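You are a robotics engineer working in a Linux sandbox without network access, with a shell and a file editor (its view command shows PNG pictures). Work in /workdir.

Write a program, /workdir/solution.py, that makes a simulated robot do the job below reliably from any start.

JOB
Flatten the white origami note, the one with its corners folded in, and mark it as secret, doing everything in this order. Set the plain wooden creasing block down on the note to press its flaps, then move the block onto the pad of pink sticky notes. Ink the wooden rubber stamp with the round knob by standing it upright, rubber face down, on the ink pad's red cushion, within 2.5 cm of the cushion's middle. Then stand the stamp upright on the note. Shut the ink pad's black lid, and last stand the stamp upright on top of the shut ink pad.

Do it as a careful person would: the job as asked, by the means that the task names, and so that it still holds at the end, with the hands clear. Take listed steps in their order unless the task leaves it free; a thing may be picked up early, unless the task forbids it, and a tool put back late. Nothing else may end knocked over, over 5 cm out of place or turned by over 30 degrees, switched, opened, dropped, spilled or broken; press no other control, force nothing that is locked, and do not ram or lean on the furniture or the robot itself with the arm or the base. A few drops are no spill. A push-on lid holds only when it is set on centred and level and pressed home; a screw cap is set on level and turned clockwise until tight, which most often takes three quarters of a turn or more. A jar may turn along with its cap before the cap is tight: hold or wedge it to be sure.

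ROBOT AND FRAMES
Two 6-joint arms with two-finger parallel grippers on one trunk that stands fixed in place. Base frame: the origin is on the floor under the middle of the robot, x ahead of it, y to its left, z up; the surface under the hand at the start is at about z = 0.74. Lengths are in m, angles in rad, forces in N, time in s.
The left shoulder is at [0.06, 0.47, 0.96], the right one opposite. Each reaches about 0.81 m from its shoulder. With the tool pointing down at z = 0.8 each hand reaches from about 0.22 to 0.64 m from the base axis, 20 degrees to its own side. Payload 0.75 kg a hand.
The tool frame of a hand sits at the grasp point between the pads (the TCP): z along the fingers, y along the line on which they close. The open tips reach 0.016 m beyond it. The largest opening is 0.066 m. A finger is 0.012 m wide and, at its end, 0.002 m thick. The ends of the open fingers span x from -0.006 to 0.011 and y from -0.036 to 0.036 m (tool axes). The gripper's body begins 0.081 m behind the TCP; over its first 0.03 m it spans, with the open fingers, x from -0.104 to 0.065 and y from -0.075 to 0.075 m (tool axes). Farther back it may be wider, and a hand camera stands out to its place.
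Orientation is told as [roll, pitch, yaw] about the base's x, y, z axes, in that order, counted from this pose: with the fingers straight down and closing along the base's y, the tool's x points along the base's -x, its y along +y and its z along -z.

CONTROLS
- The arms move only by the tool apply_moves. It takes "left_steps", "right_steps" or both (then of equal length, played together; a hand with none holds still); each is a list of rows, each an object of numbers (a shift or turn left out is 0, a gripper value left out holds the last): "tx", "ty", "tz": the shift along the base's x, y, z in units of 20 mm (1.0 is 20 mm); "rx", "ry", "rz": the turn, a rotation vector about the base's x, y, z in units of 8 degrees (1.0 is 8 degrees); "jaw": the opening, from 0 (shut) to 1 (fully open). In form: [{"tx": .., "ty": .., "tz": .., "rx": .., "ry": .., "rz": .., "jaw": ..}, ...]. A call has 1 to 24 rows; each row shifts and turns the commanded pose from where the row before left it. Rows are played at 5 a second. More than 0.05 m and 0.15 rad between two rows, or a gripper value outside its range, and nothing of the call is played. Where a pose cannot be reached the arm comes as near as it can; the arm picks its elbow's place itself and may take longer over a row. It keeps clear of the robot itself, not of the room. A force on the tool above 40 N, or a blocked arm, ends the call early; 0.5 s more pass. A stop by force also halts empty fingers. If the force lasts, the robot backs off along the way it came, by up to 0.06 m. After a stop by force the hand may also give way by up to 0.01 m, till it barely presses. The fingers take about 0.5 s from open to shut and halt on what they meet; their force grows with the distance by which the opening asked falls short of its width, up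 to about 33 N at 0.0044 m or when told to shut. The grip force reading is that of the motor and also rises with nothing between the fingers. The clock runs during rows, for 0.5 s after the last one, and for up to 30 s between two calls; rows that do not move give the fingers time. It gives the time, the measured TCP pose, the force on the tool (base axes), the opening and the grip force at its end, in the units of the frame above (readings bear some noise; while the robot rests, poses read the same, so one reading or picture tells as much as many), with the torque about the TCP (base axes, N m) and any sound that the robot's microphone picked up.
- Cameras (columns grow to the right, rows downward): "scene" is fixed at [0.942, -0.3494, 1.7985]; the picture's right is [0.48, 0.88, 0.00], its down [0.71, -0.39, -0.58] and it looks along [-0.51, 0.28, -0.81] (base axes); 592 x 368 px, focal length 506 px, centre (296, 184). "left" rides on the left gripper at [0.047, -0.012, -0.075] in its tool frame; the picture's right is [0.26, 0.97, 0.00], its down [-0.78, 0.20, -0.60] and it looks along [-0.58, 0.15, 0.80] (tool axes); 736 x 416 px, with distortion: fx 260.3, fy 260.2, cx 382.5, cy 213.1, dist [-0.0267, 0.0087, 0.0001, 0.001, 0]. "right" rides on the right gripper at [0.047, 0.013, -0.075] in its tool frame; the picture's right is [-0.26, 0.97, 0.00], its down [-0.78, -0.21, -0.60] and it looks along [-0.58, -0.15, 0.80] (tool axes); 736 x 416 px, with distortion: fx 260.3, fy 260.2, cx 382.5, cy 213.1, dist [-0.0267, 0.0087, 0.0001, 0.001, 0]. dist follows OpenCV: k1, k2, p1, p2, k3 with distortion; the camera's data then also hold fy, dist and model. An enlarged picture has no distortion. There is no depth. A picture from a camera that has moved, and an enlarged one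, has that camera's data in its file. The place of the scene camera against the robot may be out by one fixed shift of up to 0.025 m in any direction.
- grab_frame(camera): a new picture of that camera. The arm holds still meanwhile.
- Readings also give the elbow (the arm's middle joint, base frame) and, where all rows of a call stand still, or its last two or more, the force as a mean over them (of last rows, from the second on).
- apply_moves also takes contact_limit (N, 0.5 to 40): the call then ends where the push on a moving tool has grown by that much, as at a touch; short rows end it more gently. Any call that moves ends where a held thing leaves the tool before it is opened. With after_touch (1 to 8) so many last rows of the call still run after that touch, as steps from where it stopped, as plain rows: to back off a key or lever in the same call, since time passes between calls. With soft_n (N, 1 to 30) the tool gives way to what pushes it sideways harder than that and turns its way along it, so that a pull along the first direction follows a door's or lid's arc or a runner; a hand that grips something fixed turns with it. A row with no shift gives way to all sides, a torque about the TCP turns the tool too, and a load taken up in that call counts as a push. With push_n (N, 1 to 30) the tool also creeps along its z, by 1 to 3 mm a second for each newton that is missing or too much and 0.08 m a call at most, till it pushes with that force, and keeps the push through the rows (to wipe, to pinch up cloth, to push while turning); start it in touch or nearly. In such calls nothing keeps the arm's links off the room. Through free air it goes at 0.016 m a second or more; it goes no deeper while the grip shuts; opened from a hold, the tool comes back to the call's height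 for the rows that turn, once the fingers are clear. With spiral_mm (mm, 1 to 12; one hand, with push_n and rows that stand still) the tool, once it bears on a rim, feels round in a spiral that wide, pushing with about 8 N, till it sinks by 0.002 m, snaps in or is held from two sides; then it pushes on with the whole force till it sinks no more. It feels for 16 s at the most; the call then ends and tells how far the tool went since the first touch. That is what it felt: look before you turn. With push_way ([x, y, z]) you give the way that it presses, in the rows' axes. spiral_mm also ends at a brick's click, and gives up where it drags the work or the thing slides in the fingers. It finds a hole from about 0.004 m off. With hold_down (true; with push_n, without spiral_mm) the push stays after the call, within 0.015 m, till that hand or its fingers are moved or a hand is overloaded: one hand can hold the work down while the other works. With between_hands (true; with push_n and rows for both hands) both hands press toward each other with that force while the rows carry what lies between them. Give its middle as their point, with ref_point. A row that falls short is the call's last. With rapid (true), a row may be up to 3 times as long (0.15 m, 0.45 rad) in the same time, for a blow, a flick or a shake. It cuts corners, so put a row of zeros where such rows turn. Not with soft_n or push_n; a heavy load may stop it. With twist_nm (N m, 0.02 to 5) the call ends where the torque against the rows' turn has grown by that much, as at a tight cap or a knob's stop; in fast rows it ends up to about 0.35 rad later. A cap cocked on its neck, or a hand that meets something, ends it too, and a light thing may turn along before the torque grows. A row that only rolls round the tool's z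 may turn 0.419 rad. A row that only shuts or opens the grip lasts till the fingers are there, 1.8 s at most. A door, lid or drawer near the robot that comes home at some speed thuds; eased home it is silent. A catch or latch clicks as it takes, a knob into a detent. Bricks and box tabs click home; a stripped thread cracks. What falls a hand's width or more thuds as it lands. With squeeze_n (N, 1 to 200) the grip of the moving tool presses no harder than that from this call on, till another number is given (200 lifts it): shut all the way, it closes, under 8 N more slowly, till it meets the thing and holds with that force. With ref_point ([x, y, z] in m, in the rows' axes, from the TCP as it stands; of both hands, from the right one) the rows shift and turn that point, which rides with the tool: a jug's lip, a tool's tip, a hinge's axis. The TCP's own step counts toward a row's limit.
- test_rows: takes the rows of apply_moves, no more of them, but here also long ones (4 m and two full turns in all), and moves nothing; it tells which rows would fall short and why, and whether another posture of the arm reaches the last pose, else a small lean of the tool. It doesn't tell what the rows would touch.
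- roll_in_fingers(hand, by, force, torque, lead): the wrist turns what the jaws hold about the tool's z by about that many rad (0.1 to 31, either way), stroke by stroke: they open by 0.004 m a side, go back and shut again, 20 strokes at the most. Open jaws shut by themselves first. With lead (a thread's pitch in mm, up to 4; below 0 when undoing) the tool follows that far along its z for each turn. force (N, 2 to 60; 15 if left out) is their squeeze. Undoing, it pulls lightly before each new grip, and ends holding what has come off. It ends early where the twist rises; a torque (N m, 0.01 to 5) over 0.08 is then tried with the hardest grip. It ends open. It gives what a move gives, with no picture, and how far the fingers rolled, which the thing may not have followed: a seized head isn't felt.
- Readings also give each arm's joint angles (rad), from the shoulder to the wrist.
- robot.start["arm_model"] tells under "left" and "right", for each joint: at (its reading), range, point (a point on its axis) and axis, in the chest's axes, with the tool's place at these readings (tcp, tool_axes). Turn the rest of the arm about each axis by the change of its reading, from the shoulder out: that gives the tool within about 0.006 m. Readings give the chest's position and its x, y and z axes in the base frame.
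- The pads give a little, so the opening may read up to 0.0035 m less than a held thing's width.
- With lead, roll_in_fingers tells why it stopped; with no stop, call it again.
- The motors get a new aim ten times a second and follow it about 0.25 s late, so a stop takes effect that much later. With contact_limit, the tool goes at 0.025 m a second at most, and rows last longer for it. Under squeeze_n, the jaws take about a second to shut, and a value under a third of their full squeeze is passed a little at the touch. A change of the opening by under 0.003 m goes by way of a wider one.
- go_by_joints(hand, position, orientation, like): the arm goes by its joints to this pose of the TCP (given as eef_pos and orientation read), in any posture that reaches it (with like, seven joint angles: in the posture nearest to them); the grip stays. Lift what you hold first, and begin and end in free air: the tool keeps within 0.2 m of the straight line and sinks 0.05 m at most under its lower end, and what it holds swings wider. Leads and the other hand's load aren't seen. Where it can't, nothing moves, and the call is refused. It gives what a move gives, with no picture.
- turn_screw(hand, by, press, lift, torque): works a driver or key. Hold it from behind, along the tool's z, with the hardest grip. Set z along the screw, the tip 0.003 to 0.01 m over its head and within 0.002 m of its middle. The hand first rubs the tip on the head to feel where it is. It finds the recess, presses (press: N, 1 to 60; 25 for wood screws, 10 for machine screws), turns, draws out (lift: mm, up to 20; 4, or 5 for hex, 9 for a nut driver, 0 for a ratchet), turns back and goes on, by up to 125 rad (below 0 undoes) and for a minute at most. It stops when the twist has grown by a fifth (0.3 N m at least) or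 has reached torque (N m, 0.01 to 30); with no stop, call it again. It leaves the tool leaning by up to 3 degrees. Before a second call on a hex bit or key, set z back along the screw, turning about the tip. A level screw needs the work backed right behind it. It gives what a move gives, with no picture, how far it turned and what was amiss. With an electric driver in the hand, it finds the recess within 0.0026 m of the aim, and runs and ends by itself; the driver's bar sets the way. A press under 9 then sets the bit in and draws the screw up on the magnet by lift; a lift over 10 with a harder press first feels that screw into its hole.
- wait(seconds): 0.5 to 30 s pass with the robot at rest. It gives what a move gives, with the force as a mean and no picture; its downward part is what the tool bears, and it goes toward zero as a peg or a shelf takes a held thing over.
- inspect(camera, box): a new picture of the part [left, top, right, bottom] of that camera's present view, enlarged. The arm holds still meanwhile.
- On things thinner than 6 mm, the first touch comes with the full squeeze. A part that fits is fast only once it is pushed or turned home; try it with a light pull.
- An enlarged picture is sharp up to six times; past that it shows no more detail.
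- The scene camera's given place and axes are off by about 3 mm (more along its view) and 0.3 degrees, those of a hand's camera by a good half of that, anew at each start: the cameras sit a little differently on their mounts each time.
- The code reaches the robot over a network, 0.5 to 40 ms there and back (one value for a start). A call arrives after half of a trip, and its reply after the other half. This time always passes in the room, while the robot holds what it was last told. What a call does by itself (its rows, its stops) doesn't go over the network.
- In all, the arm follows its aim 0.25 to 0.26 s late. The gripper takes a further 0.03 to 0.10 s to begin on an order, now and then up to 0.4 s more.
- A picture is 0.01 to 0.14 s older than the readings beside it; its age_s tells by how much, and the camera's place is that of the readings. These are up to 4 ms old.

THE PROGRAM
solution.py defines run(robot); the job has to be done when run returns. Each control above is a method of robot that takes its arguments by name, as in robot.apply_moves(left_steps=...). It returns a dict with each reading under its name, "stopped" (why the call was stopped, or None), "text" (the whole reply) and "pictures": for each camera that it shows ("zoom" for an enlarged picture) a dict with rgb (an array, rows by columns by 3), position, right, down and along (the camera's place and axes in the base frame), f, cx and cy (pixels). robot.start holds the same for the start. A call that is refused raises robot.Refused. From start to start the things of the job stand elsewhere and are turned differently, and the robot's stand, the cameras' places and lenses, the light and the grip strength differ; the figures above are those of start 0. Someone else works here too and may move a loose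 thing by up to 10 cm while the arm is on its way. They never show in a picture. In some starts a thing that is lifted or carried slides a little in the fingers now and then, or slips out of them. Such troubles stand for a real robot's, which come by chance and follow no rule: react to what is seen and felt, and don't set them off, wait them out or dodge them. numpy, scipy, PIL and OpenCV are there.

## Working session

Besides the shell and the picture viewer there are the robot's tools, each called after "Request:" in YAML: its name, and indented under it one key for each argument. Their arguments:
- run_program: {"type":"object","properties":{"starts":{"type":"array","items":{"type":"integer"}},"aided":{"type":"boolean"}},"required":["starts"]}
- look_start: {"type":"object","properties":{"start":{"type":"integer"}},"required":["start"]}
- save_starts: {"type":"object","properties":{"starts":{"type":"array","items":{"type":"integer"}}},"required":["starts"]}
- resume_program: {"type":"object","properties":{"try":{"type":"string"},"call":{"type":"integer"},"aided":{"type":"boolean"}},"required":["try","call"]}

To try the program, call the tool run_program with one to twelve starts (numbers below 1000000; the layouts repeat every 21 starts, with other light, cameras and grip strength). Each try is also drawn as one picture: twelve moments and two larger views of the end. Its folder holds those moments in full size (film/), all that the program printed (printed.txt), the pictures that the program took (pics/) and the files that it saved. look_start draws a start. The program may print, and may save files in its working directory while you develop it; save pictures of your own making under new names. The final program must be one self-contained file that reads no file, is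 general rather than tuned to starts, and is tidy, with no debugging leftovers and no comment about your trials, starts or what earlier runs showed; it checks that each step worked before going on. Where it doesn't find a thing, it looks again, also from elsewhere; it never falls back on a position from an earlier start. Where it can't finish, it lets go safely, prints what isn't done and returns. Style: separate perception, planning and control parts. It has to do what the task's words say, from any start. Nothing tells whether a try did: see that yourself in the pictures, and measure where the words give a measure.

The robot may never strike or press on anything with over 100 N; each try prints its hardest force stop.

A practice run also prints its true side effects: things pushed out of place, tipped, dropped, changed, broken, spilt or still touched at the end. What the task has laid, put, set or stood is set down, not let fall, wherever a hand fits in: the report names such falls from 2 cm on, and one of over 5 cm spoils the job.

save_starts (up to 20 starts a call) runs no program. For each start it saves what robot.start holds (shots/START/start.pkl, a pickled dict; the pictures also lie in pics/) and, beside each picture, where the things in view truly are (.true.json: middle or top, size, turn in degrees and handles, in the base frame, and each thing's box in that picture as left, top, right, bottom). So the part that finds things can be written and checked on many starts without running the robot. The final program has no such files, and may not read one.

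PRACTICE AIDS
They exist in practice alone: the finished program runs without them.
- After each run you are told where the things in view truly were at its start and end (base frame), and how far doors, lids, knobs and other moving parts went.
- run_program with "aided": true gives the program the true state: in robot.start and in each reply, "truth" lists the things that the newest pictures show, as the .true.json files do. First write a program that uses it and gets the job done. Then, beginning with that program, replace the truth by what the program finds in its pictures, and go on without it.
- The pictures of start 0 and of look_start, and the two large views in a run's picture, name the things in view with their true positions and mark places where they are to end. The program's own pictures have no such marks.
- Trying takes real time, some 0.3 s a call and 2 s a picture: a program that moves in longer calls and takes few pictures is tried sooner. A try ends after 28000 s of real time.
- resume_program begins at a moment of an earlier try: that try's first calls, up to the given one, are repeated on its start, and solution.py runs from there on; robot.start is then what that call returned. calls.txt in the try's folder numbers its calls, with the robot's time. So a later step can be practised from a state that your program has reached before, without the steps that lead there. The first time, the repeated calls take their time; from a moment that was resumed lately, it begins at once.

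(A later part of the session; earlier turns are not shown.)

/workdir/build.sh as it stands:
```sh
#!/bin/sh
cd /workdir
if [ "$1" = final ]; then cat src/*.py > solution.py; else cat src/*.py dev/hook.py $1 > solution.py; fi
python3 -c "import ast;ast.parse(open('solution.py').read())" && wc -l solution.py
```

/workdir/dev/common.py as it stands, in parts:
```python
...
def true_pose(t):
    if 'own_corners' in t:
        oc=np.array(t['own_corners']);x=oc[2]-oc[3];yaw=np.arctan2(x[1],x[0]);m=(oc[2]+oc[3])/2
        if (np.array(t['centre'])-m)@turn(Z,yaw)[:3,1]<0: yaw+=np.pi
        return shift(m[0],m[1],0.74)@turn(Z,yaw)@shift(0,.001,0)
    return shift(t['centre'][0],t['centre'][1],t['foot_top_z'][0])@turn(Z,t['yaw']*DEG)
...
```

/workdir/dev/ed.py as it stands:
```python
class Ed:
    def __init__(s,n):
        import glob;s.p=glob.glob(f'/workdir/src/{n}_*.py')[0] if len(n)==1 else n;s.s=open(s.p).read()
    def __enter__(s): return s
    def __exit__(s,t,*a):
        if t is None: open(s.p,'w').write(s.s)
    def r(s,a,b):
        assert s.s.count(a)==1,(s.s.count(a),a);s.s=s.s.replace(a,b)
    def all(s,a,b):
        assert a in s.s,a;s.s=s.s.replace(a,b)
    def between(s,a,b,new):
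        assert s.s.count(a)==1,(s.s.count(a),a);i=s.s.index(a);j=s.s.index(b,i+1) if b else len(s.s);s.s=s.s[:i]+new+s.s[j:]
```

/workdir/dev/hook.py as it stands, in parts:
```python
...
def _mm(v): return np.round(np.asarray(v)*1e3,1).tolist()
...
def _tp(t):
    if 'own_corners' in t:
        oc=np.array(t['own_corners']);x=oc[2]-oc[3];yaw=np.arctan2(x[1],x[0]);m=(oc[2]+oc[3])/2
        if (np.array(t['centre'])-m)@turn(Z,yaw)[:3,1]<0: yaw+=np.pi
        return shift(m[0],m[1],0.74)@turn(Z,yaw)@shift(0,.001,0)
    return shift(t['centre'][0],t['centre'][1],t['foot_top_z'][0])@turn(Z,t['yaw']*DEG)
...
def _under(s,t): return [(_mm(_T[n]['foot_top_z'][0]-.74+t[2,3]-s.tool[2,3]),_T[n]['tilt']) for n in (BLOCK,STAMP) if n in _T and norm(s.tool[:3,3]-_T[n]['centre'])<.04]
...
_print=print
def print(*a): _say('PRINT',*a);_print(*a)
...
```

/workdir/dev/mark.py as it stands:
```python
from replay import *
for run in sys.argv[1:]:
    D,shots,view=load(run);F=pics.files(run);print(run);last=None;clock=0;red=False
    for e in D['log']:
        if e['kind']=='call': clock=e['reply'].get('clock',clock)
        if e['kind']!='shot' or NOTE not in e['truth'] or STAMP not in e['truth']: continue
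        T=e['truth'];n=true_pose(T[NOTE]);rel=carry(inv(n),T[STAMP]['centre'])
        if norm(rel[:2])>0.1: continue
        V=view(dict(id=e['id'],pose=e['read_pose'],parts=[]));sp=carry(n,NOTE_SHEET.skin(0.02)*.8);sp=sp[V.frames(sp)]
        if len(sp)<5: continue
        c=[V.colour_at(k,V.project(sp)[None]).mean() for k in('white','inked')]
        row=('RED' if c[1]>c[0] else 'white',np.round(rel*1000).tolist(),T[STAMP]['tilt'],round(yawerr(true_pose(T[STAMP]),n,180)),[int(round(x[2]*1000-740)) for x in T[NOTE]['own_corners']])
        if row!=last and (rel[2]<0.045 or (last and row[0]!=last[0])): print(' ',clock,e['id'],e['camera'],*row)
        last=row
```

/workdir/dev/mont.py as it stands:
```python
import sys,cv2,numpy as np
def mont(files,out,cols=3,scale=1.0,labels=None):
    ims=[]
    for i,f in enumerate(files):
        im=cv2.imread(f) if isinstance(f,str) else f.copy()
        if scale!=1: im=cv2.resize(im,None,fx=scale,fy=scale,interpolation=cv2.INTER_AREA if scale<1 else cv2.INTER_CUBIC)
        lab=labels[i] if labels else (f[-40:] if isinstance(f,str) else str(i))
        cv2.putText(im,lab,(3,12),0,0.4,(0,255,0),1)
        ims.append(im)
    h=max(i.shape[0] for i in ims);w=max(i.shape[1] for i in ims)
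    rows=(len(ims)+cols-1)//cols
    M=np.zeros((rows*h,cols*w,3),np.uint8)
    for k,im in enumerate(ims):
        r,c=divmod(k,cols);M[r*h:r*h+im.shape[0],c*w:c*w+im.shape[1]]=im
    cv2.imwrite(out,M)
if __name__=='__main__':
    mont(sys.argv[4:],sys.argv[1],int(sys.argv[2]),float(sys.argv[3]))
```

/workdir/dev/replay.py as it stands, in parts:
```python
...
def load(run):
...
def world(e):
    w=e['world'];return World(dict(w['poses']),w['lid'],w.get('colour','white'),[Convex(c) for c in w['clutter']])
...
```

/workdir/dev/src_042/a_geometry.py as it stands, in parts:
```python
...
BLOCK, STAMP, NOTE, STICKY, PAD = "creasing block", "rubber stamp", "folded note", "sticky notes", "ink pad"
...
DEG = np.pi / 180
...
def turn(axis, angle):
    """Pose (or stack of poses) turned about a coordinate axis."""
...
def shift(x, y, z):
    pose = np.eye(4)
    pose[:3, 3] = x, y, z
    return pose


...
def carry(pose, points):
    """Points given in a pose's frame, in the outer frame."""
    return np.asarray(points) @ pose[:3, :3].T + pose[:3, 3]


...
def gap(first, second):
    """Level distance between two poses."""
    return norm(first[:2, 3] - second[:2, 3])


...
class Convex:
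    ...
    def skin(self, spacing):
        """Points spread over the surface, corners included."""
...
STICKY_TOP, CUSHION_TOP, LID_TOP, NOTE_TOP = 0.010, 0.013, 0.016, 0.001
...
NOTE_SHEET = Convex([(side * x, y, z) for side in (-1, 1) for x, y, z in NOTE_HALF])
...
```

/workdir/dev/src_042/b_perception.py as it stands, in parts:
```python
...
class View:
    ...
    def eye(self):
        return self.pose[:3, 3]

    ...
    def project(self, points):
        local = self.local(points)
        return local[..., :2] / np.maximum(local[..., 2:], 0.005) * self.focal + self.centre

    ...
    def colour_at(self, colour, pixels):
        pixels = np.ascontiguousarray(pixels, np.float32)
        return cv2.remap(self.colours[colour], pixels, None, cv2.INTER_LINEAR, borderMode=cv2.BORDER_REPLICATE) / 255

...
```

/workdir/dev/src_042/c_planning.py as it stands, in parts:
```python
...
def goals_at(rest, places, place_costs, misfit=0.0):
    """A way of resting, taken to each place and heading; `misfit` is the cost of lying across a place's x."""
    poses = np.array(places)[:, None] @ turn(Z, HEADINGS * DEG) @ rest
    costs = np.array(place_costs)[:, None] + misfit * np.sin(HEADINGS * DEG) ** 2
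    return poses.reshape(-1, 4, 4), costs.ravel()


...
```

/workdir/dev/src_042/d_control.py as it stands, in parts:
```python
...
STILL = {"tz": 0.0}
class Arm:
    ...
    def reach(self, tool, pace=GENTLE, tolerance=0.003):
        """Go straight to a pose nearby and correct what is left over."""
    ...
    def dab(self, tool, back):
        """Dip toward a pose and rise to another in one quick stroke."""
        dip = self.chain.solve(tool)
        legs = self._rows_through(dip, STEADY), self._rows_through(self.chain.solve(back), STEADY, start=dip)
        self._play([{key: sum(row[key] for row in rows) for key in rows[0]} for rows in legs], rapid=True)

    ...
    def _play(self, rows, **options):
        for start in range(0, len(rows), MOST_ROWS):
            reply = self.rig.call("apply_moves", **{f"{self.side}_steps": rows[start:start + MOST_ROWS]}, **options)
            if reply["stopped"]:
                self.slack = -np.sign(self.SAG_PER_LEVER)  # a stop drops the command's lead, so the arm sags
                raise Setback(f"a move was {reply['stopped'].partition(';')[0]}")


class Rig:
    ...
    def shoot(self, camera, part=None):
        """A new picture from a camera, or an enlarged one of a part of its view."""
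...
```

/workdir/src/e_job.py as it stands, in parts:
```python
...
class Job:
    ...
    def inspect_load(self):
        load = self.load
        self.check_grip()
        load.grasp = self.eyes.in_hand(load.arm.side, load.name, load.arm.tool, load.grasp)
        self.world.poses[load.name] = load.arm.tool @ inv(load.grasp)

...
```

Request:
run_program:
  starts: [143,137,105,88,60,90]
  aided: true

```text
start 143: the program ran to its end; ended at 179 s after 156 calls; force stops 0; side effects: stamp was dropped, not set down; picture: runs/046_start143/film.png
truly, at the start (base frame, m): creasing block middle [0.464, -0.287, 0.752], turned 177.0 degrees; folded note middle [0.319, -0.064, 0.744], its own corners [[0.331, -0.032, 0.761], [0.314, -0.098, 0.76], [0.292, -0.202, 0.752], [0.362, 0.069, 0.751]], 58% lying open; sticky notes middle [0.349, 0.19, 0.745], turned 89.0 degrees; rubber stamp middle [0.584, -0.163, 0.777], turned -135.0 degrees; ink pad middle [0.559, 0.046, 0.746], turned -30.0 degrees; ink pad lid middle [0.584, 0.089, 0.784], turned to 100.1 degrees (shut 0.0, open 178.0); pencil middle [0.402, -0.346, 0.827], turned -134.0 degrees; colored pencil middle [0.396, -0.352, 0.826], turned -135.0 degrees; colored pencil middle [0.39, -0.357, 0.827], turned -136.0 degrees; pencil pot middle [0.383, -0.339, 0.788], turned -135.0 degrees; eraser middle [0.354, -0.372, 0.749], turned -79.0 degrees; tape spool middle [0.333, -0.42, 0.784], turned -65.0 degrees; tape roll middle [0.331, -0.416, 0.783], turned -65.0 degrees; tape dispenser middle [0.332, -0.419, 0.768], turned -65.0 degrees; pen cap middle [0.286, -0.415, 0.745], turned 157.0 degrees; letter sheet middle [0.668, 0.357, 0.74], its own corners [[0.637, 0.531, 0.74],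 [0.492, 0.37, 0.74], [0.7, 0.183, 0.74], [0.844, 0.344, 0.74]], 100% lying open
truly, at the end (base frame, m): creasing block middle [0.464, -0.287, 0.752], turned 177.0 degrees; folded note middle [0.296, -0.065, 0.742], its own corners [[0.305, -0.031, 0.761], [0.295, -0.099, 0.76], [0.282, -0.204, 0.745], [0.325, 0.072, 0.745]], 58% lying open; sticky notes middle [0.349, 0.19, 0.745], turned 89.0 degrees; rubber stamp middle [0.303, -0.063, 0.777], turned -3.0 degrees; ink pad middle [0.56, 0.047, 0.746], turned -29.0 degrees; ink pad lid middle [0.584, 0.09, 0.784], turned to 100.3 degrees (shut 0.0, open 178.0); tape spool middle [0.333, -0.42, 0.784], turned -65.0 degrees; tape roll middle [0.331, -0.416, 0.783], turned -65.0 degrees; colored pencil middle [0.39, -0.357, 0.827], turned -136.0 degrees; colored pencil middle [0.396, -0.352, 0.826], turned -135.0 degrees; pencil middle [0.402, -0.346, 0.827], turned -134.0 degrees; tape dispenser middle [0.332, -0.419, 0.768], turned -65.0 degrees; black pen middle [0.263, -0.469, 0.745], turned 157.0 degrees; pencil pot middle [0.383, -0.339, 0.788], turned -135.0 degrees; pen cap middle [0.286, -0.415, 0.745], turned 157.0 degrees; used-up tape core middle [0.272, -0.583, 0.749], turned -135.0 degrees
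truly, parts that move: ink pad lid turns from 0 (shut) to 178 (open) degrees: 100.1 at the start, 100.1 to 100.3 on the way, 100.3 at the end; crayon case lid turns from 0 (shut) to 115 (open) degrees: -0 at the start, -0 to -0 on the way, -0 at the end; hole punch lever turns from 0 (shut) to 27 (open) degrees: -0 at the start, -0 to -0 on the way, -0 at the end
Trying again, as the rubber stamp has moved.
Trying again, as the rubber stamp has moved.
Trying again, as the rubber stamp has moved.
left R0.60 t30 at[5.2, -3.5] h90 | 3(-1,1) 1mm z4 o23 | 6(-3,1) 1mm z4 o23 | 9(-7,1) 11mm z3 o23 | 12(-11,2) 7mm RED z3 o23 | 15(-12,1) 4mm RED z3 o22 | 18(-15,1) 4mm RED z3 o21 | 21(-18,0) 3mm RED z3 o19
Stopped, as done. Not done: stand the stamp on the note.

start 137: the program ran to its end; ended at 150 s after 133 calls; force stops 0; side effects: stamp tipped; stamp was dropped, not set down; picture: runs/046_start137/film.png
truly, at the start (base frame, m): creasing block middle [0.342, -0.338, 0.752], turned -61.0 degrees; folded note middle [0.248, -0.135, 0.744], its own corners [[0.261, -0.103, 0.761], [0.244, -0.169, 0.76], [0.221, -0.272, 0.752], [0.291, -0.002, 0.751]], 58% lying open; sticky notes middle [0.31, 0.154, 0.745], turned -66.0 degrees; rubber stamp middle [0.549, -0.24, 0.777], turned -135.0 degrees; ink pad middle [0.499, 0.047, 0.746], turned 164.0 degrees; ink pad lid middle [0.485, -0.001, 0.784], turned to 100.1 degrees (shut 0.0, open 178.0); pencil middle [0.331, -0.417, 0.827], turned -134.0 degrees; colored pencil middle [0.326, -0.422, 0.826], turned -135.0 degrees; colored pencil middle [0.32, -0.428, 0.827], turned -136.0 degrees; pencil pot middle [0.313, -0.409, 0.788], turned -135.0 degrees; eraser middle [0.283, -0.443, 0.749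], turned -79.0 degrees; tape spool middle [0.263, -0.491, 0.784], turned -65.0 degrees; tape roll middle [0.261, -0.487, 0.783], turned -65.0 degrees; tape dispenser middle [0.262, -0.49, 0.768], turned -65.0 degrees; pen cap middle [0.215, -0.486, 0.745], turned 157.0 degrees; letter sheet middle [0.597, 0.286, 0.74], its own corners [[0.566, 0.46, 0.74], [0.421, 0.3, 0.74], [0.629, 0.113, 0.74], [0.773, 0.273, 0.74]], 100% lying open
truly, at the end (base frame, m): creasing block middle [0.342, -0.338, 0.752], turned -61.0 degrees; folded note middle [0.239, -0.12, 0.742], its own corners [[0.25, -0.087, 0.761], [0.239, -0.153, 0.74], [0.22, -0.259, 0.743], [0.273, 0.016, 0.746]], 58% lying open; sticky notes middle [0.31, 0.154, 0.745], turned -66.0 degrees; rubber stamp middle [0.24, -0.17, 0.755], turned -9.0 degrees; ink pad middle [0.499, 0.048, 0.746], turned 164.0 degrees; ink pad lid middle [0.485, 0.0, 0.784], turned to 100.2 degrees (shut 0.0, open 178.0); pencil middle [0.331, -0.417, 0.827], turned -134.0 degrees; colored pencil middle [0.32, -0.428, 0.827], turned -136.0 degrees; colored pencil middle [0.326, -0.422, 0.826], turned -135.0 degrees; pencil pot middle [0.313, -0.409, 0.788], turned -135.0 degrees; tape spool middle [0.263, -0.491, 0.784], turned -65.0 degrees; tape roll middle [0.261, -0.487, 0.783], turned -65.0 degrees; eraser middle [0.283, -0.443, 0.749], turned -79.0 degrees; tape dispenser middle [0.262, -0.49, 0.768], turned -65.0 degrees; pen cap middle [0.215, -0.486, 0.745], turned 157.0 degrees; black pen middle [0.192, -0.54, 0.745], turned 157.0 degrees
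truly, parts that move: ink pad lid turns from 0 (shut) to 178 (open) degrees: 100.1 at the start, 100.1 to 100.2 on the way, 100.2 at the end; crayon case lid turns from 0 (shut) to 115 (open) degrees: -0 at the start, -0 to -0 on the way, -0 at the end; hole punch lever turns from 0 (shut) to 27 (open) degrees: -0 at the start, -0 to -0 on the way, -0 at the end; embosser lever turns from 0 (shut) to 18 (open) degrees: -0 at the start, -0 to -0 on the way, -0 at the end
left R0.64 t31 at[0.3, -5.3] h90 | 3(2,1) 0mm z3 o25 | 6(-1,1) 0mm z4 o25 | 9(-6,3) 1mm z3 o25 | 12(-9,1) 8mm RED z4 o25 | 15(-9,4) 5mm RED z3 o25 | 18(-15,3) 5mm RED z3 o25 | 21(-16,5) 3mm RED z4 o25
Stopped, as done. Not done: stand the stamp on the note.

start 105: the program ran to its end; ended at 152 s after 142 calls; force stops 0; side effects: stamp tipped; stamp was dropped, not set down; picture: runs/046_start105/film.png
truly, at the start (base frame, m): creasing block middle [0.469, -0.259, 0.752], turned 123.0 degrees; folded note middle [0.319, -0.135, 0.744], its own corners [[0.331, -0.103, 0.761], [0.314, -0.169, 0.76], [0.292, -0.272, 0.752], [0.362, -0.002, 0.751]], 58% lying open; sticky notes middle [0.4, 0.11, 0.745], turned 53.0 degrees; rubber stamp middle [0.525, -0.189, 0.777], turned -135.0 degrees; ink pad middle [0.53, 0.068, 0.746], turned -11.0 degrees; ink pad lid middle [0.54, 0.117, 0.784], turned to 100.1 degrees (shut 0.0, open 178.0); pencil middle [0.402, -0.417, 0.827], turned -134.0 degrees; colored pencil middle [0.396, -0.422, 0.826], turned -135.0 degrees; colored pencil middle [0.39, -0.428, 0.827], turned -136.0 degrees; pencil pot middle [0.383, -0.409, 0.788], turned -135.0 degrees; eraser middle [0.354, -0.443, 0.749], turned -79.0 degrees; tape spool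 middle [0.333, -0.491, 0.784], turned -65.0 degrees; tape roll middle [0.332, -0.487, 0.783], turned -65.0 degrees; tape dispenser middle [0.333, -0.49, 0.768], turned -65.0 degrees; pen cap middle [0.286, -0.486, 0.745], turned 157.0 degrees; black pen middle [0.263, -0.54, 0.745], turned 157.0 degrees
truly, at the end (base frame, m): creasing block middle [0.469, -0.259, 0.752], turned 123.0 degrees; folded note middle [0.3, -0.124, 0.742], its own corners [[0.308, -0.091, 0.74], [0.304, -0.158, 0.76], [0.305, -0.263, 0.749], [0.311, 0.015, 0.741]], 58% lying open; sticky notes middle [0.4, 0.11, 0.745], turned 53.0 degrees; rubber stamp middle [0.321, -0.065, 0.755], turned -12.0 degrees; ink pad middle [0.531, 0.071, 0.746], turned -10.0 degrees; ink pad lid middle [0.539, 0.12, 0.784], turned to 100.2 degrees (shut 0.0, open 178.0); colored pencil middle [0.39, -0.428, 0.827], turned -136.0 degrees; colored pencil middle [0.396, -0.422, 0.826], turned -135.0 degrees; pencil middle [0.402, -0.417, 0.827], turned -134.0 degrees; pencil pot middle [0.383, -0.409, 0.788], turned -135.0 degrees; tape spool middle [0.333, -0.491, 0.784], turned -65.0 degrees; tape roll middle [0.332, -0.487, 0.783], turned -65.0 degrees; eraser middle [0.354, -0.443, 0.749], turned -79.0 degrees; tape dispenser middle [0.333, -0.49, 0.768], turned -65.0 degrees; pen cap middle [0.286, -0.486, 0.745], turned 157.0 degrees; black pen middle [0.263, -0.54, 0.745], turned 157.0 degrees
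truly, parts that move: ink pad lid turns from 0 (shut) to 178 (open) degrees: 100.1 at the start, 100.1 to 100.2 on the way, 100.2 at the end; crayon case lid turns from 0 (shut) to 115 (open) degrees: -0 at the start, -0 to -0 on the way, -0 at the end; hole punch lever turns from 0 (shut) to 27 (open) degrees: -0 at the start, -0 to -0 on the way, -0 at the end
left R0.66 t34 at[-0.5, 0.1] h75 | 3(0,2) 0mm z4 o24 | 6(-2,1) 0mm z3 o24 | 9(-8,5) 3mm z4 o24 | 12(-10,3) 13mm z4 o24 | 15(-15,3) 7mm RED z3 o24 | 18(-17,2) 0mm RED z4 o23 | 21(-19,2) 6mm RED z4 o23 | 24(-23,5) 2mm RED z4 o23
Stopped, as done. Not done: stand the stamp on the note.

start 88: the program ran to its end; ended at 191 s after 202 calls; force stops 0; side effects: note on the floor; note was pushed out of place; picture: runs/046_start88/film.png
truly, at the start (base frame, m): creasing block middle [0.495, -0.304, 0.752], turned 77.0 degrees; folded note middle [0.283, -0.1, 0.744], its own corners [[0.296, -0.068, 0.761], [0.279, -0.134, 0.76], [0.257, -0.237, 0.752], [0.327, 0.033, 0.751]], 58% lying open; sticky notes middle [0.25, 0.095, 0.745], turned 8.0 degrees; rubber stamp middle [0.478, -0.222, 0.777], turned -135.0 degrees; ink pad middle [0.432, 0.074, 0.746], turned -102.0 degrees; ink pad lid middle [0.481, 0.064, 0.784], turned to 100.1 degrees (shut 0.0, open 178.0); pencil middle [0.366, -0.381, 0.827], turned -134.0 degrees; colored pencil middle [0.361, -0.387, 0.826], turned -135.0 degrees; colored pencil middle [0.355, -0.393, 0.827], turned -136.0 degrees; pencil pot middle [0.348, -0.374, 0.788], turned -135.0 degrees; eraser middle [0.319, -0.407, 0.749], turned -79.0 degrees; tape spool middle [0.298, -0.455, 0.784], turned -65.0 degrees; tape roll middle [0.296,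 -0.451, 0.783], turned -65.0 degrees; tape dispenser middle [0.297, -0.455, 0.768], turned -65.0 degrees; pen cap middle [0.251, -0.45, 0.745], turned 157.0 degrees
truly, at the end (base frame, m): creasing block middle [0.495, -0.304, 0.752], turned 77.0 degrees; sticky notes middle [0.246, 0.109, 0.745], turned -6.0 degrees; rubber stamp middle [0.222, -0.07, 0.777], turned 175.0 degrees; ink pad middle [0.433, 0.075, 0.746], turned -102.0 degrees; ink pad lid middle [0.482, 0.065, 0.784], turned to 100.1 degrees (shut 0.0, open 178.0); colored pencil middle [0.355, -0.393, 0.827], turned -136.0 degrees; colored pencil middle [0.361, -0.387, 0.826], turned -135.0 degrees; pencil middle [0.366, -0.381, 0.827], turned -134.0 degrees; pencil pot middle [0.348, -0.374, 0.788], turned -135.0 degrees; tape spool middle [0.298, -0.455, 0.784], turned -65.0 degrees; tape roll middle [0.296, -0.451, 0.783], turned -65.0 degrees; tape dispenser middle [0.297, -0.455, 0.768], turned -65.0 degrees; eraser middle [0.319, -0.407, 0.749], turned -79.0 degrees; pen cap middle [0.251, -0.45, 0.745], turned 157.0 degrees; black pen middle [0.228, -0.505, 0.745], turned 157.0 degrees; used-up tape core middle [0.237, -0.619, 0.749], turned -135.0 degrees
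truly, parts that move: ink pad lid turns from 0 (shut) to 178 (open) degrees: 100.1 at the start, 100.1 to 100.1 on the way, 100.1 at the end; crayon case lid turns from 0 (shut) to 115 (open) degrees: -0 at the start, -0 to -0 on the way, -0 at the end; hole punch lever turns from 0 (shut) to 27 (open) degrees: -0 at the start, -0 to -0 on the way, -0 at the end
Trying again, as the left hand falls short of where it should go.
Stopped, as no camera shows the folded note. Not done: stand the stamp on the note.

start 60: the program ran to its end; ended at 136 s after 122 calls; force stops 0; side effects: note was pushed out of place; picture: runs/046_start60/film.png
truly, at the start (base frame, m): creasing block middle [0.419, -0.271, 0.752], turned -2.0 degrees; folded note middle [0.319, -0.135, 0.744], its own corners [[0.331, -0.103, 0.761], [0.314, -0.169, 0.76], [0.292, -0.272, 0.752], [0.362, -0.002, 0.751]], 58% lying open; sticky notes middle [0.411, 0.079, 0.745], turned -21.0 degrees; rubber stamp middle [0.538, -0.158, 0.777], turned -135.0 degrees; ink pad middle [0.584, -0.02, 0.746], turned -29.0 degrees; ink pad lid middle [0.608, 0.024, 0.784], turned to 100.1 degrees (shut 0.0, open 178.0); pencil middle [0.402, -0.417, 0.827], turned -134.0 degrees; colored pencil middle [0.396, -0.422, 0.826], turned -135.0 degrees; colored pencil middle [0.39, -0.428, 0.827], turned -136.0 degrees; pencil pot middle [0.383, -0.409, 0.788], turned -135.0 degrees; eraser middle [0.354, -0.443, 0.749], turned -79.0 degrees; tape spool middle [0.333, -0.491, 0.784], turned -65.0 degrees; tape roll middle [0.332, -0.487, 0.783], turned -65.0 degrees; tape dispenser middle [0.333, -0.49, 0.768], turned -65.0 degrees; pen cap middle [0.286, -0.486, 0.745], turned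 157.0 degrees; black pen middle [0.263, -0.54, 0.745], turned 157.0 degrees
truly, at the end (base frame, m): creasing block middle [0.419, -0.271, 0.752], turned -2.0 degrees; folded note middle [0.318, -0.19, 0.742], its own corners [[0.328, -0.158, 0.742], [0.319, -0.225, 0.76], [0.31, -0.33, 0.746], [0.341, -0.052, 0.745]], 58% lying open; sticky notes middle [0.411, 0.079, 0.745], turned -21.0 degrees; rubber stamp middle [0.335, -0.175, 0.777], turned 166.0 degrees; ink pad middle [0.583, -0.018, 0.746], turned -29.0 degrees; ink pad lid middle [0.607, 0.026, 0.784], turned to 100.2 degrees (shut 0.0, open 178.0); colored pencil middle [0.39, -0.428, 0.827], turned -136.0 degrees; colored pencil middle [0.396, -0.422, 0.826], turned -135.0 degrees; pencil middle [0.402, -0.417, 0.827], turned -134.0 degrees; pencil pot middle [0.383, -0.409, 0.788], turned -135.0 degrees; tape spool middle [0.333, -0.491, 0.784], turned -65.0 degrees; tape roll middle [0.332, -0.487, 0.783], turned -65.0 degrees; eraser middle [0.354, -0.443, 0.749], turned -79.0 degrees; tape dispenser middle [0.333, -0.49, 0.768], turned -65.0 degrees; pen cap middle [0.286, -0.486, 0.745], turned 157.0 degrees; black pen middle [0.263, -0.54, 0.745], turned 157.0 degrees
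truly, parts that move: ink pad lid turns from 0 (shut) to 178 (open) degrees: 100.1 at the start, 100.1 to 100.2 on the way, 100.2 at the end; crayon case lid turns from 0 (shut) to 115 (open) degrees: -0 at the start, -0 to -0 on the way, -0 at the end; hole punch lever turns from 0 (shut) to 27 (open) degrees: -0 at the start, -0 to -0 on the way, -0 at the end; embosser lever turns from 0 (shut) to 18 (open) degrees: -0 at the start, -0 to -0 on the way, -0 at the end
right R0.43 t42 at[1.2, -1.2] h90 | 3(0,3) 2mm z4 o25 | 6(-2,2) 0mm z4 o25 | 9(-6,2) 6mm z4 o25 | 12(-10,3) 10mm RED z4 o25 | 15(-11,5) 8mm RED z3 o25 | 18(-14,3) 17mm RED z4 o25 | 21(-17,3) 6mm RED z3 o25 SHORT
Stopped, as done. Not done: stand the stamp on the note.

start 90: the program ran to its end; ended at 224 s after 182 calls; force stops 1, the hardest at 40 N; side effects: stamp tipped; stamp was dropped, not set down; picture: runs/046_start90/film.png
truly, at the start (base frame, m): creasing block middle [0.289, -0.309, 0.752], turned 62.0 degrees; folded note middle [0.283, -0.1, 0.744], its own corners [[0.296, -0.067, 0.761], [0.279, -0.134, 0.76], [0.257, -0.237, 0.752], [0.327, 0.033, 0.751]], 58% lying open; sticky notes middle [0.434, 0.215, 0.745], turned 34.0 degrees; rubber stamp middle [0.499, -0.085, 0.777], turned -135.0 degrees; ink pad middle [0.591, 0.054, 0.746], turned -62.0 degrees; ink pad lid middle [0.636, 0.077, 0.784], turned to 100.1 degrees (shut 0.0, open 178.0); pencil middle [0.367, -0.381, 0.827], turned -134.0 degrees; colored pencil middle [0.361, -0.387, 0.826], turned -135.0 degrees; colored pencil middle [0.355, -0.393, 0.827], turned -136.0 degrees; pencil pot middle [0.348, -0.374, 0.788], turned -135.0 degrees; eraser middle [0.319, -0.407, 0.749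], turned -79.0 degrees; tape spool middle [0.298, -0.455, 0.784], turned -65.0 degrees; tape roll middle [0.296, -0.451, 0.783], turned -65.0 degrees; tape dispenser middle [0.297, -0.455, 0.768], turned -65.0 degrees; letter sheet middle [0.633, 0.322, 0.74], its own corners [[0.601, 0.496, 0.74], [0.457, 0.335, 0.74], [0.664, 0.148, 0.74], [0.809, 0.309, 0.74]], 100% lying open; pen cap middle [0.251, -0.45, 0.745], turned 157.0 degrees
truly, at the end (base frame, m): creasing block middle [0.288, -0.313, 0.752], turned 63.0 degrees; folded note middle [0.312, -0.111, 0.742], its own corners [[0.331, -0.082, 0.761], [0.305, -0.143, 0.741], [0.261, -0.241, 0.742], [0.379, 0.012, 0.747]], 58% lying open; sticky notes middle [0.434, 0.215, 0.745], turned 34.0 degrees; rubber stamp middle [0.27, -0.175, 0.762], turned -160.0 degrees; ink pad middle [0.591, 0.055, 0.746], turned -62.0 degrees; ink pad lid middle [0.636, 0.079, 0.784], turned to 100.3 degrees (shut 0.0, open 178.0); colored pencil middle [0.355, -0.393, 0.827], turned -136.0 degrees; colored pencil middle [0.361, -0.387, 0.826], turned -135.0 degrees; pencil middle [0.367, -0.381, 0.827], turned -134.0 degrees; tape spool middle [0.298, -0.455, 0.784], turned -65.0 degrees; tape roll middle [0.296, -0.451, 0.783], turned -65.0 degrees; pencil pot middle [0.348, -0.374, 0.788], turned -135.0 degrees; tape dispenser middle [0.297, -0.455, 0.768], turned -65.0 degrees; eraser middle [0.319, -0.407, 0.749], turned -79.0 degrees; pen cap middle [0.251, -0.45, 0.745], turned 157.0 degrees; black pen middle [0.228, -0.504, 0.745], turned 157.0 degrees
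truly, parts that move: ink pad lid turns from 0 (shut) to 178 (open) degrees: 100.1 at the start, 100.1 to 100.3 on the way, 100.3 at the end; crayon case lid turns from 0 (shut) to 115 (open) degrees: -0 at the start, -0 to -0 on the way, -0 at the end; hole punch lever turns from 0 (shut) to 27 (open) degrees: -0 at the start, -0 to -0 on the way, -0 at the end
Trying again, as a move was stopped in row 11 (left hand): the force on the tool passed its limit at 40 N (the readings are from after the stop).
right R0.46 t74 at[4.5, -18.7] h150 | 3(-3,3) 3mm RED z3 o27 | 6(-5,1) 8mm RED z3 o27 | 9(-8,1) 11mm RED z4 o27 | 12(-12,1) 9mm RED z3 o27
Stopped, as done. Not done: stand the stamp on the note.
```

```bash
cd /workdir && grep -n "PRINT" runs/046_start88/trace.txt; n=$(grep -n "PRINT" runs/046_start88/trace.txt | head -1 | cut -d: -f1); sed -n "$((n-26)),$((n+14))p" runs/046_start88/trace.txt | cut -c1-170; cd dev; python3 - <<'EOF'
import pickle,glob,re,collections
for r in sorted(glob.glob('/workdir/runs/0[2-4]*/log.pkl')):
    try: D=pickle.load(open(r,'rb'))
    except Exception as e: continue
    o=[]
    for e in D['log']:
        if e['kind']=='call' and 'out of reach' in e['reply'].get('text',''):
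            l=[x for x in e['reply']['text'].split('\n') if 'out of reach' in x][0]
            k=[x for x in e['args'] if x.endswith('steps')][0]
            o.append(f"   {e['reply']['clock']} rows{len(e['args'][k])} {'rapid' if e['args'].get('rapid') else ''} z{e['reply'][k[:-5]+'eef_pos']} "+l[l.index('can:')+4:][:110]+str([x for x in e['reply'] if 'reach' in x][:0]))
    if o: print(r.split('/')[-2],len(o));print('\n'.join(o[:2]))
EOF
```

```text
104: 143.3 c128 p69 PRINT Trying again, as the left hand falls short of where it should go.
146: 187.5 c201 p130 PRINT Stopped, as no camera shows the folded note. Not done: stand the stamp on the note.
 119.4 c89 p46     mv l by [-1.9, 0.9, -2.1] miss [0.2, -0.6, -1.3] 0.4 z 95.1 F [12.9, -24.7, -6.5] op 25.2
 120.8 c92 p48     mv l by [-0.2, 0.6, -22.6] miss [0.5, 0.2, 2.9] 0.4 z 75.3 F [1.9, -0.3, 4.6] op 25.2
 122.0 c95 p50    find_in_hand (50, 'left') stamp 1.04 (s0.98 f0.77 v0.79) err [-1.1, -1.2, -2.4] yaw -2 lean 1/1  d [-0.1, -0.1, -1.1] [0.5, -0.4, 0.1] 
 123.3 c97 p51     mv l by [1.2, -1.0, -4.6] miss [-0.8, -0.2, 2.3] 0.4 z 73.7 F [-7.5, 15.9, 4.4] op 25.2
 124.5 c99 p52 MOVED folded note [-8.5, 4.0] apply_moves
 124.5 c100 p53    find_in_hand (53, 'left') stamp 1.05 (s0.98 f0.76 v0.81) err [-0.7, -1.5, -1.6] yaw -1 lean 0/1  d [0.6, 0.4, -0.7] [-0.2, -0.3, 0.1] 
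 126.2 c102 p54     mv l by [-7.7, 3.3, -5.4] miss [1.9, -0.1, 2.7] 0.4 z 73.8 F [12.3, -23.0, -7.9] op 25.2
 127.4 c104 p55 MOVED folded note [-9.5, 4.9] apply_moves
 127.4 c105 p56    find_in_hand (56, 'left') stamp 1.04 (s0.98 f0.77 v0.79) err [-1.0, -1.5, -2.3] yaw -1 lean 1/1  d [-2.0, -0.1, 0.4] [0.2, 1.0, -0.1] 
 129.2 c107 p57     mv l by [-8.4, 7.3, -4.7] miss [2.6, -0.0, 2.9] 0.2 z 73.3 F [11.2, -22.0, -7.2] op 25.2
 130.4 c109 p58 MOVED folded note [-8.0, 4.5] apply_moves
 130.4 c110 p59    find_in_hand (59, 'left') stamp 1.01 (s0.95 f0.71 v0.80) err [-0.5, -2.1, -2.5] yaw -1 lean 1/1  d [0.2, 0.3, 1.1] [0.1, 1.3, 0.3] 
 132.1 c112 p60     mv l by [-4.8, 5.7, -5.5] miss [1.3, -0.3, 1.8] 0.4 z 73.3 F [10.1, -21.6, -7.8] op 25.2
 133.3 c114 p61 MOVED folded note [-12.0, 5.9] apply_moves
 133.3 c115 p62    find_in_hand (62, 'left') stamp 1.01 (s0.95 f0.69 v0.80) err [-0.4, -1.8, -2.2] yaw -1 lean 1/1  d [0.0, 0.1, -0.9] [0.0, 0.7, -0.7] 
 135.5 c117 p63     mv l by [-9.0, 4.8, -4.7] miss [2.8, 0.5, 3.6] 0.4 z 74.3 F [9.2, -20.0, -8.3] op 25.2
 136.4 c118 p63     mv l by [-2.8, -0.5, -3.6] miss [1.7, -0.1, 3.5] 0.5 z 74.2 F [-4.4, 13.1, 4.2] op 25.2
 137.6 c120 p64 MOVED folded note [-21.0, -4.4] apply_moves
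 137.6 c121 p65    find_in_hand (65, 'left') stamp 0.99 (s0.95 f0.47 v0.76) err [0.2, 0.3, -2.8] yaw -1 lean 5/3  d [-0.5, -0.2, 1.3] [-0.2, 4.2, 0.1] 
 140.8 c123 p66     mv l by [-17.8, -3.2, -7.1] miss [-0.5, -1.2, 1.1] 0.3 z 72.6 F [8.0, -18.5, -7.8] op 25.0
 141.6 c125 p67 MOVED folded note [-5.5, 2.5] apply_moves
 141.6 c126 p68    find_in_hand (68, 'left') stamp 1.00 (s0.97 f0.46 v0.74) err [0.7, -1.3, -2.5] yaw -0 lean 1/2  d [-1.0, -0.5, 0.9] [0.2, 2.6, -0.2] 
 141.6 c127 p68 MOVED folded note [-5.0, 2.0] grab_frame
 143.3 c128 p69 MOVED folded note [-66.5, 23.0] apply_moves
 143.3 c128 p69 MOVED sticky notes [-4.0, 13.0, 0.0] apply_moves
 143.3 c128 p69     mv l by [-12.1, 9.2, 15.5] miss [6.0, 0.7, -14.6] 0.7 z 56.9 F [9.5, -14.8, -2.7] op 25.0
 143.3 c128 p69 PRINT Trying again, as the left hand falls short of where it should go.
 144.8 c129 p69 MOVED folded note [-7.5, 0.5] wait
 146.6 c130 p69 MOVED folded note [-62.5, 27.3] apply_moves
 146.6 c130 p69     mv l by [0.0, -0.0, 63.6] miss [-6.0, 9.0, -17.9] 2.1 z 102.1 F [0.9, -0.9, -10.8] op 25.0
 148.9 c131 p69 MOVED folded note [103.1, -112.5] apply_moves
 148.9 c131 p69 MOVED rubber stamp [-1.0, -1.0, -47.0] apply_moves
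 148.9 c131 p69     jaw l 0.066 -> 65.8 0.1 drift [-0.6, -0.6, 1.3]
 148.9 c132 p70    track (70, 'left') stamp 1.00 (s0.96 f0.71 v0.54) err [0.2, 1.8, -1.0] yaw -0 lean 0/0   
 153.0 c133 p70 MOVED folded note [20.0, -8.9] apply_moves
 153.0 c133 p70     mv l by [122.1, 490.2, 156.6] miss [1.0, -1.7, 1.3] 0.4 z 261.3 F [-13.2, 2.2, -7.7] op 65.8
 153.0 c137 p74    track (74, 'sceneZ')  note 0.00 (s0.14 f0.00 v0.95) err [76.6, 53.6, 0.0] yaw 14 lean 0/None   UNSURE
 153.0 c139 p76 GLIMPSE ('folded note', None) -2.85
 153.0 c141 p78    track (78, 'sceneZ') notes 1.09 (s1.00 f0.96 v0.99) err [-0.8, -0.8, -0.0] yaw 0 lean 0/0   
 153.0 c144 p81    track (81, 'sceneZ')  note 0.00 (s0.13 f0.00 v0.94) err [79.6, 55.5, 0.0] yaw 14 lean 0/None   UNSURE
 153.0 c146 p83 GLIMPSE ('folded note', None) -2.85
046_start60 1
   126.2 rows3 rapid z[0.3278, -0.1596, 0.7953]  row 1 (row 1: joint 6 at its end (1 is at the shoulder); short by 0.012 m and 0.017 rad)[]
046_start88 1
   141.6 rows3 rapid z[0.2391, -0.0855, 0.794]  row 1 (row 1: the arm would meet the robot's body; short by 0.008 m and 0.0 rad)[]
```

```bash
cd /workdir/dev && export OPENBLAS_NUM_THREADS=1; cat > dabs2.py <<'EOF'
from common import *
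import os
out=[]
for r in sorted(glob.glob('/workdir/runs/0[2-4]*/log.pkl')):
    if '046_' in r or not os.path.exists(r[:-7]+'trace.txt'): continue
    D=pickle.load(open(r,'rb'));L=[e for e in D['log'] if e['kind']=='call']
    und=[l.split('[(')[-1].split(',')[0] for l in open(r[:-7]+'trace.txt') if 'DAB' in l]
    I=[i for i,e in enumerate(L) if e['args'].get('rapid') and NOTE in e['truth']]
    if not I or not und: continue
    e=L[min(I[-1]+3,len(L)-1)];n=true_pose(L[I[-1]-1]['truth'][NOTE]);s=true_pose(e['truth'][STAMP]);rel=inv(n)@s
    out.append((rel[1,3],r.split('/')[-2],[x for x in L[I[0]]['args'] if 'steps' in x][0][0],np.round(rel[:2,3]*1e3).astype(int).tolist(),'h',int(np.degrees(np.arctan2(rel[1,0],rel[0,0]))%180),'tilt',e['truth'][STAMP]['tilt'],'n',len(I),und[-1][:5]))
for o in sorted(out): print(*o[1:])
EOF
python3 dabs2.py; python3 mark.py 046_start88 | cut -c1-90 | head -24; grep -c . ../runs/046_start88/trace.txt
```

```text
027_start73 r [2, -46] h 100 tilt 0 n 2 -12.1
024_start66 r [3, -17] h 85 tilt 1 n 2 -18.6
024_start70 r [-1, -13] h 88 tilt 1 n 1 -16.4
024_start63 l [0, -7] h 91 tilt 2 n 6 -39.6
024_start69 l [6, -6] h 89 tilt 2 n 3 -26.4
024_start68 r [0, -4] h 89 tilt 2 n 1 -14.9
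041_start90 l [5, -4] h 93 tilt 1 n 1 -20.8
023_start52 r [-1, -4] h 88 tilt 1 n 1 -10.9
037_start90 l [16, -3] h 89 tilt 2 n 5 -33.1
027_start75 r [-4, -3] h 89 tilt 0 n 1 -15.7
041_start105 l [-2, -3] h 76 tilt 1 n 3 -44.5
024_start64 r [-2, -3] h 91 tilt 1 n 2 -24.4
037_start86 r [4, -3] h 90 tilt 2 n 3 -23.3
041_start60 r [1, -3] h 87 tilt 2 n 4 -32.5
037_start89 r [0, -2] h 88 tilt 2 n 2 -19.6
023_start56 l [6, -2] h 92 tilt 1 n 6 -28.9
041_start130 l [8, -1] h 91 tilt 3 n 1 -26.8
037_start85 r [-3, -1] h 89 tilt 1 n 2 -18.9
023_start58 l [6, -1] h 92 tilt 2 n 8 -42.7
037_start105 l [3, -1] h 93 tilt 1 n 6 -42.9
037_start84 l [2, -1] h 75 tilt 0 n 4 -29.8
041_start58 l [7, 0] h 91 tilt 1 n 2 -39.6
023_start62 l [25, 0] h 90 tilt 3 n 7 -31.4
024_start65 r [7, 0] h 90 tilt 0 n 3 -26.3
024_start67 l [2, 1] h 89 tilt 0 n 3 -27.5
024_start83 l [-5, 2] h 90 tilt 1 n 4 -26.3
041_start126 l [1, 2] h 90 tilt 1 n 1 -27.4
027_start72 l [3, 2] h 89 tilt 1 n 2 -18.6
023_start61 l [4, 3] h 90 tilt 2 n 7 -30.2
037_start88 l [8, 3] h 91 tilt 1 n 5 -37.3
023_start59 l [2, 5] h 90 tilt 0 n 6 -27.1
037_start121 l [6, 5] h 107 tilt 1 n 2 -26.0
023_start60 r [-15, 6] h 88 tilt 2 n 5 -25.5
037_start87 r [-17, 8] h 93 tilt 0 n 3 -23.0
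026_start66 r [-10, 9] h 90 tilt 1 n 3 -23.2
046_start88
  137.6 65 left RED [9.0, -18.0, 61.0] 3 -86 [35, 39, 15, 13]
  141.6 68 left RED [-5.0, -7.0, 38.0] 2 89 [20, 20, 7, 6]
  141.6 69 scene RED [-6.0, -13.0, 38.0] 2 -90 [21, 20, 6, 6]
  148.9 70 left RED [81.0, 2.0, 37.0] 0 -72 [-676, -684, -715, -686]
  153.0 71 scene RED [78.0, 32.0, 37.0] 0 -66 [-689, -696, -712, -704]
  153.0 72 scene RED [78.0, 32.0, 37.0] 0 -66 [-690, -696, -712, -704]
  163.5 96 left white [78.0, 32.0, 37.0] 0 -66 [-690, -696, -712, -704]
  163.5 97 scene RED [78.0, 32.0, 37.0] 0 -66 [-690, -696, -712, -704]
  163.5 102 left white [78.0, 32.0, 37.0] 0 -66 [-690, -696, -712, -704]
  167.2 104 scene RED [78.0, 32.0, 37.0] 0 -66 [-690, -696, -712, -704]
  167.2 109 left white [78.0, 32.0, 37.0] 0 -66 [-690, -696, -712, -704]
  175.6 110 right RED [78.0, 32.0, 37.0] 0 -66 [-690, -696, -712, -704]
  183.2 117 right white [78.0, 32.0, 37.0] 0 -66 [-690, -696, -712, -704]
  183.2 118 scene RED [78.0, 32.0, 37.0] 0 -66 [-690, -696, -712, -704]
  183.2 123 right white [78.0, 32.0, 37.0] 0 -66 [-690, -696, -712, -704]
  187.5 125 scene RED [78.0, 32.0, 37.0] 0 -66 [-690, -696, -712, -704]
  187.5 130 right white [78.0, 32.0, 37.0] 0 -66 [-690, -696, -712, -704]
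148
```

```bash
cd /workdir && python3 - <<'EOF'
import sys
sys.path.insert(0,'dev')
from ed import Ed
with Ed('d') as e:
    e.r('''        """Dip toward a pose and rise to another in one quick stroke."""
''','''        """Dip toward a pose for a moment and rise to another, also where the robot ends the call in the dip."""
''')
    e.r('''        self._play([{key: sum(row[key] for row in rows) for key in rows[0]} for rows in legs], rapid=True)
''','''        down, up = [{key: sum(row[key] for row in rows) for key in rows[0]} for rows in legs]
        self._play([down, STILL, up], rapid=True)
        if self.tool[Z, 3] < back[Z, 3] - 0.012:
            self._play([up], rapid=True)
''')
EOF
cat > dev/x_ladder.py <<'EOF'
_steps=Job.steps
Job.steps=lambda s:[_steps(s)[i] for i in (0,3,4)]
_go=goals_on
def goals_on(world,name,target):
    if (name,target)!=(STAMP,NOTE): return _go(world,name,target)
    return goals_at(np.eye(4),[world.poses[NOTE]@shift(*SPOT[:2],NOTE_TOP)@turn(Z,SPOT[2]*DEG)],[0],SPOT[3])
def _imp(self,goal):
    load=self.load;arm=load.arm;rig=self.rig;sc=rig.shoot('scene');out=[]
    def look():
        v=rig.shoot('scene').view;n=_tp(_T[NOTE]);sp=carry(n,NOTE_SHEET.skin(0.02)*.8)
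        c=[v.colour_at(k,v.project(sp)[None]).mean() for k in('white','inked')];return n,c[1]>c[0]
    n,red=look();reds=0;first=n
    for d in DEPTHS:
        tool=goal@load.grasp
        arm.reach(shift(0,0,.012)@tool,tolerance=.004);look();u=_under(arm,shift(0,0,-d/1000)@tool);rel=inv(n)@_tp(_T[STAMP])
        if not out: out.append(f"{arm.side} R{gap(goal@load.grasp,shift(*arm.chain.shoulder)):.2f} t{np.degrees(np.arccos(-load.grasp[2,2])):.0f} at{_mm(rel[:2,3])} h{np.degrees(np.arctan2(rel[1,0],rel[0,0]))%180:.0f}")
        back=(first-n)[:2,3]*SLANT
        arm.dab(shift(*back/2,-d/1000)@tool,shift(*back,.02)@tool)
        self.inspect_load();m,red=look();reds+=red
        out.append(f"| {d}({u[0][0]:.0f},{u[0][1]}) {np.round((m-n)[:2,3]*1e3).astype(int)}{' RED' if red else ''} z{_T[NOTE]['centre'][2]*1e3-740:.0f} o{arm.opening*1e3:.0f}")
        goal=m@inv(n)@goal;n=m
        if _T[NOTE]['centre'][2]>.749 or reds>=3: break
    _print(*out);self.world.note_colour='inked';self.world.poses[NOTE]=n
    return goal
Job.imprint=_imp
DEPTHS,SPOT,SLANT=range(0,25,3),(0,-0.022,0,8),1
EOF
./build.sh dev/x_ladder.py
```

```text
2036 solution.py
```

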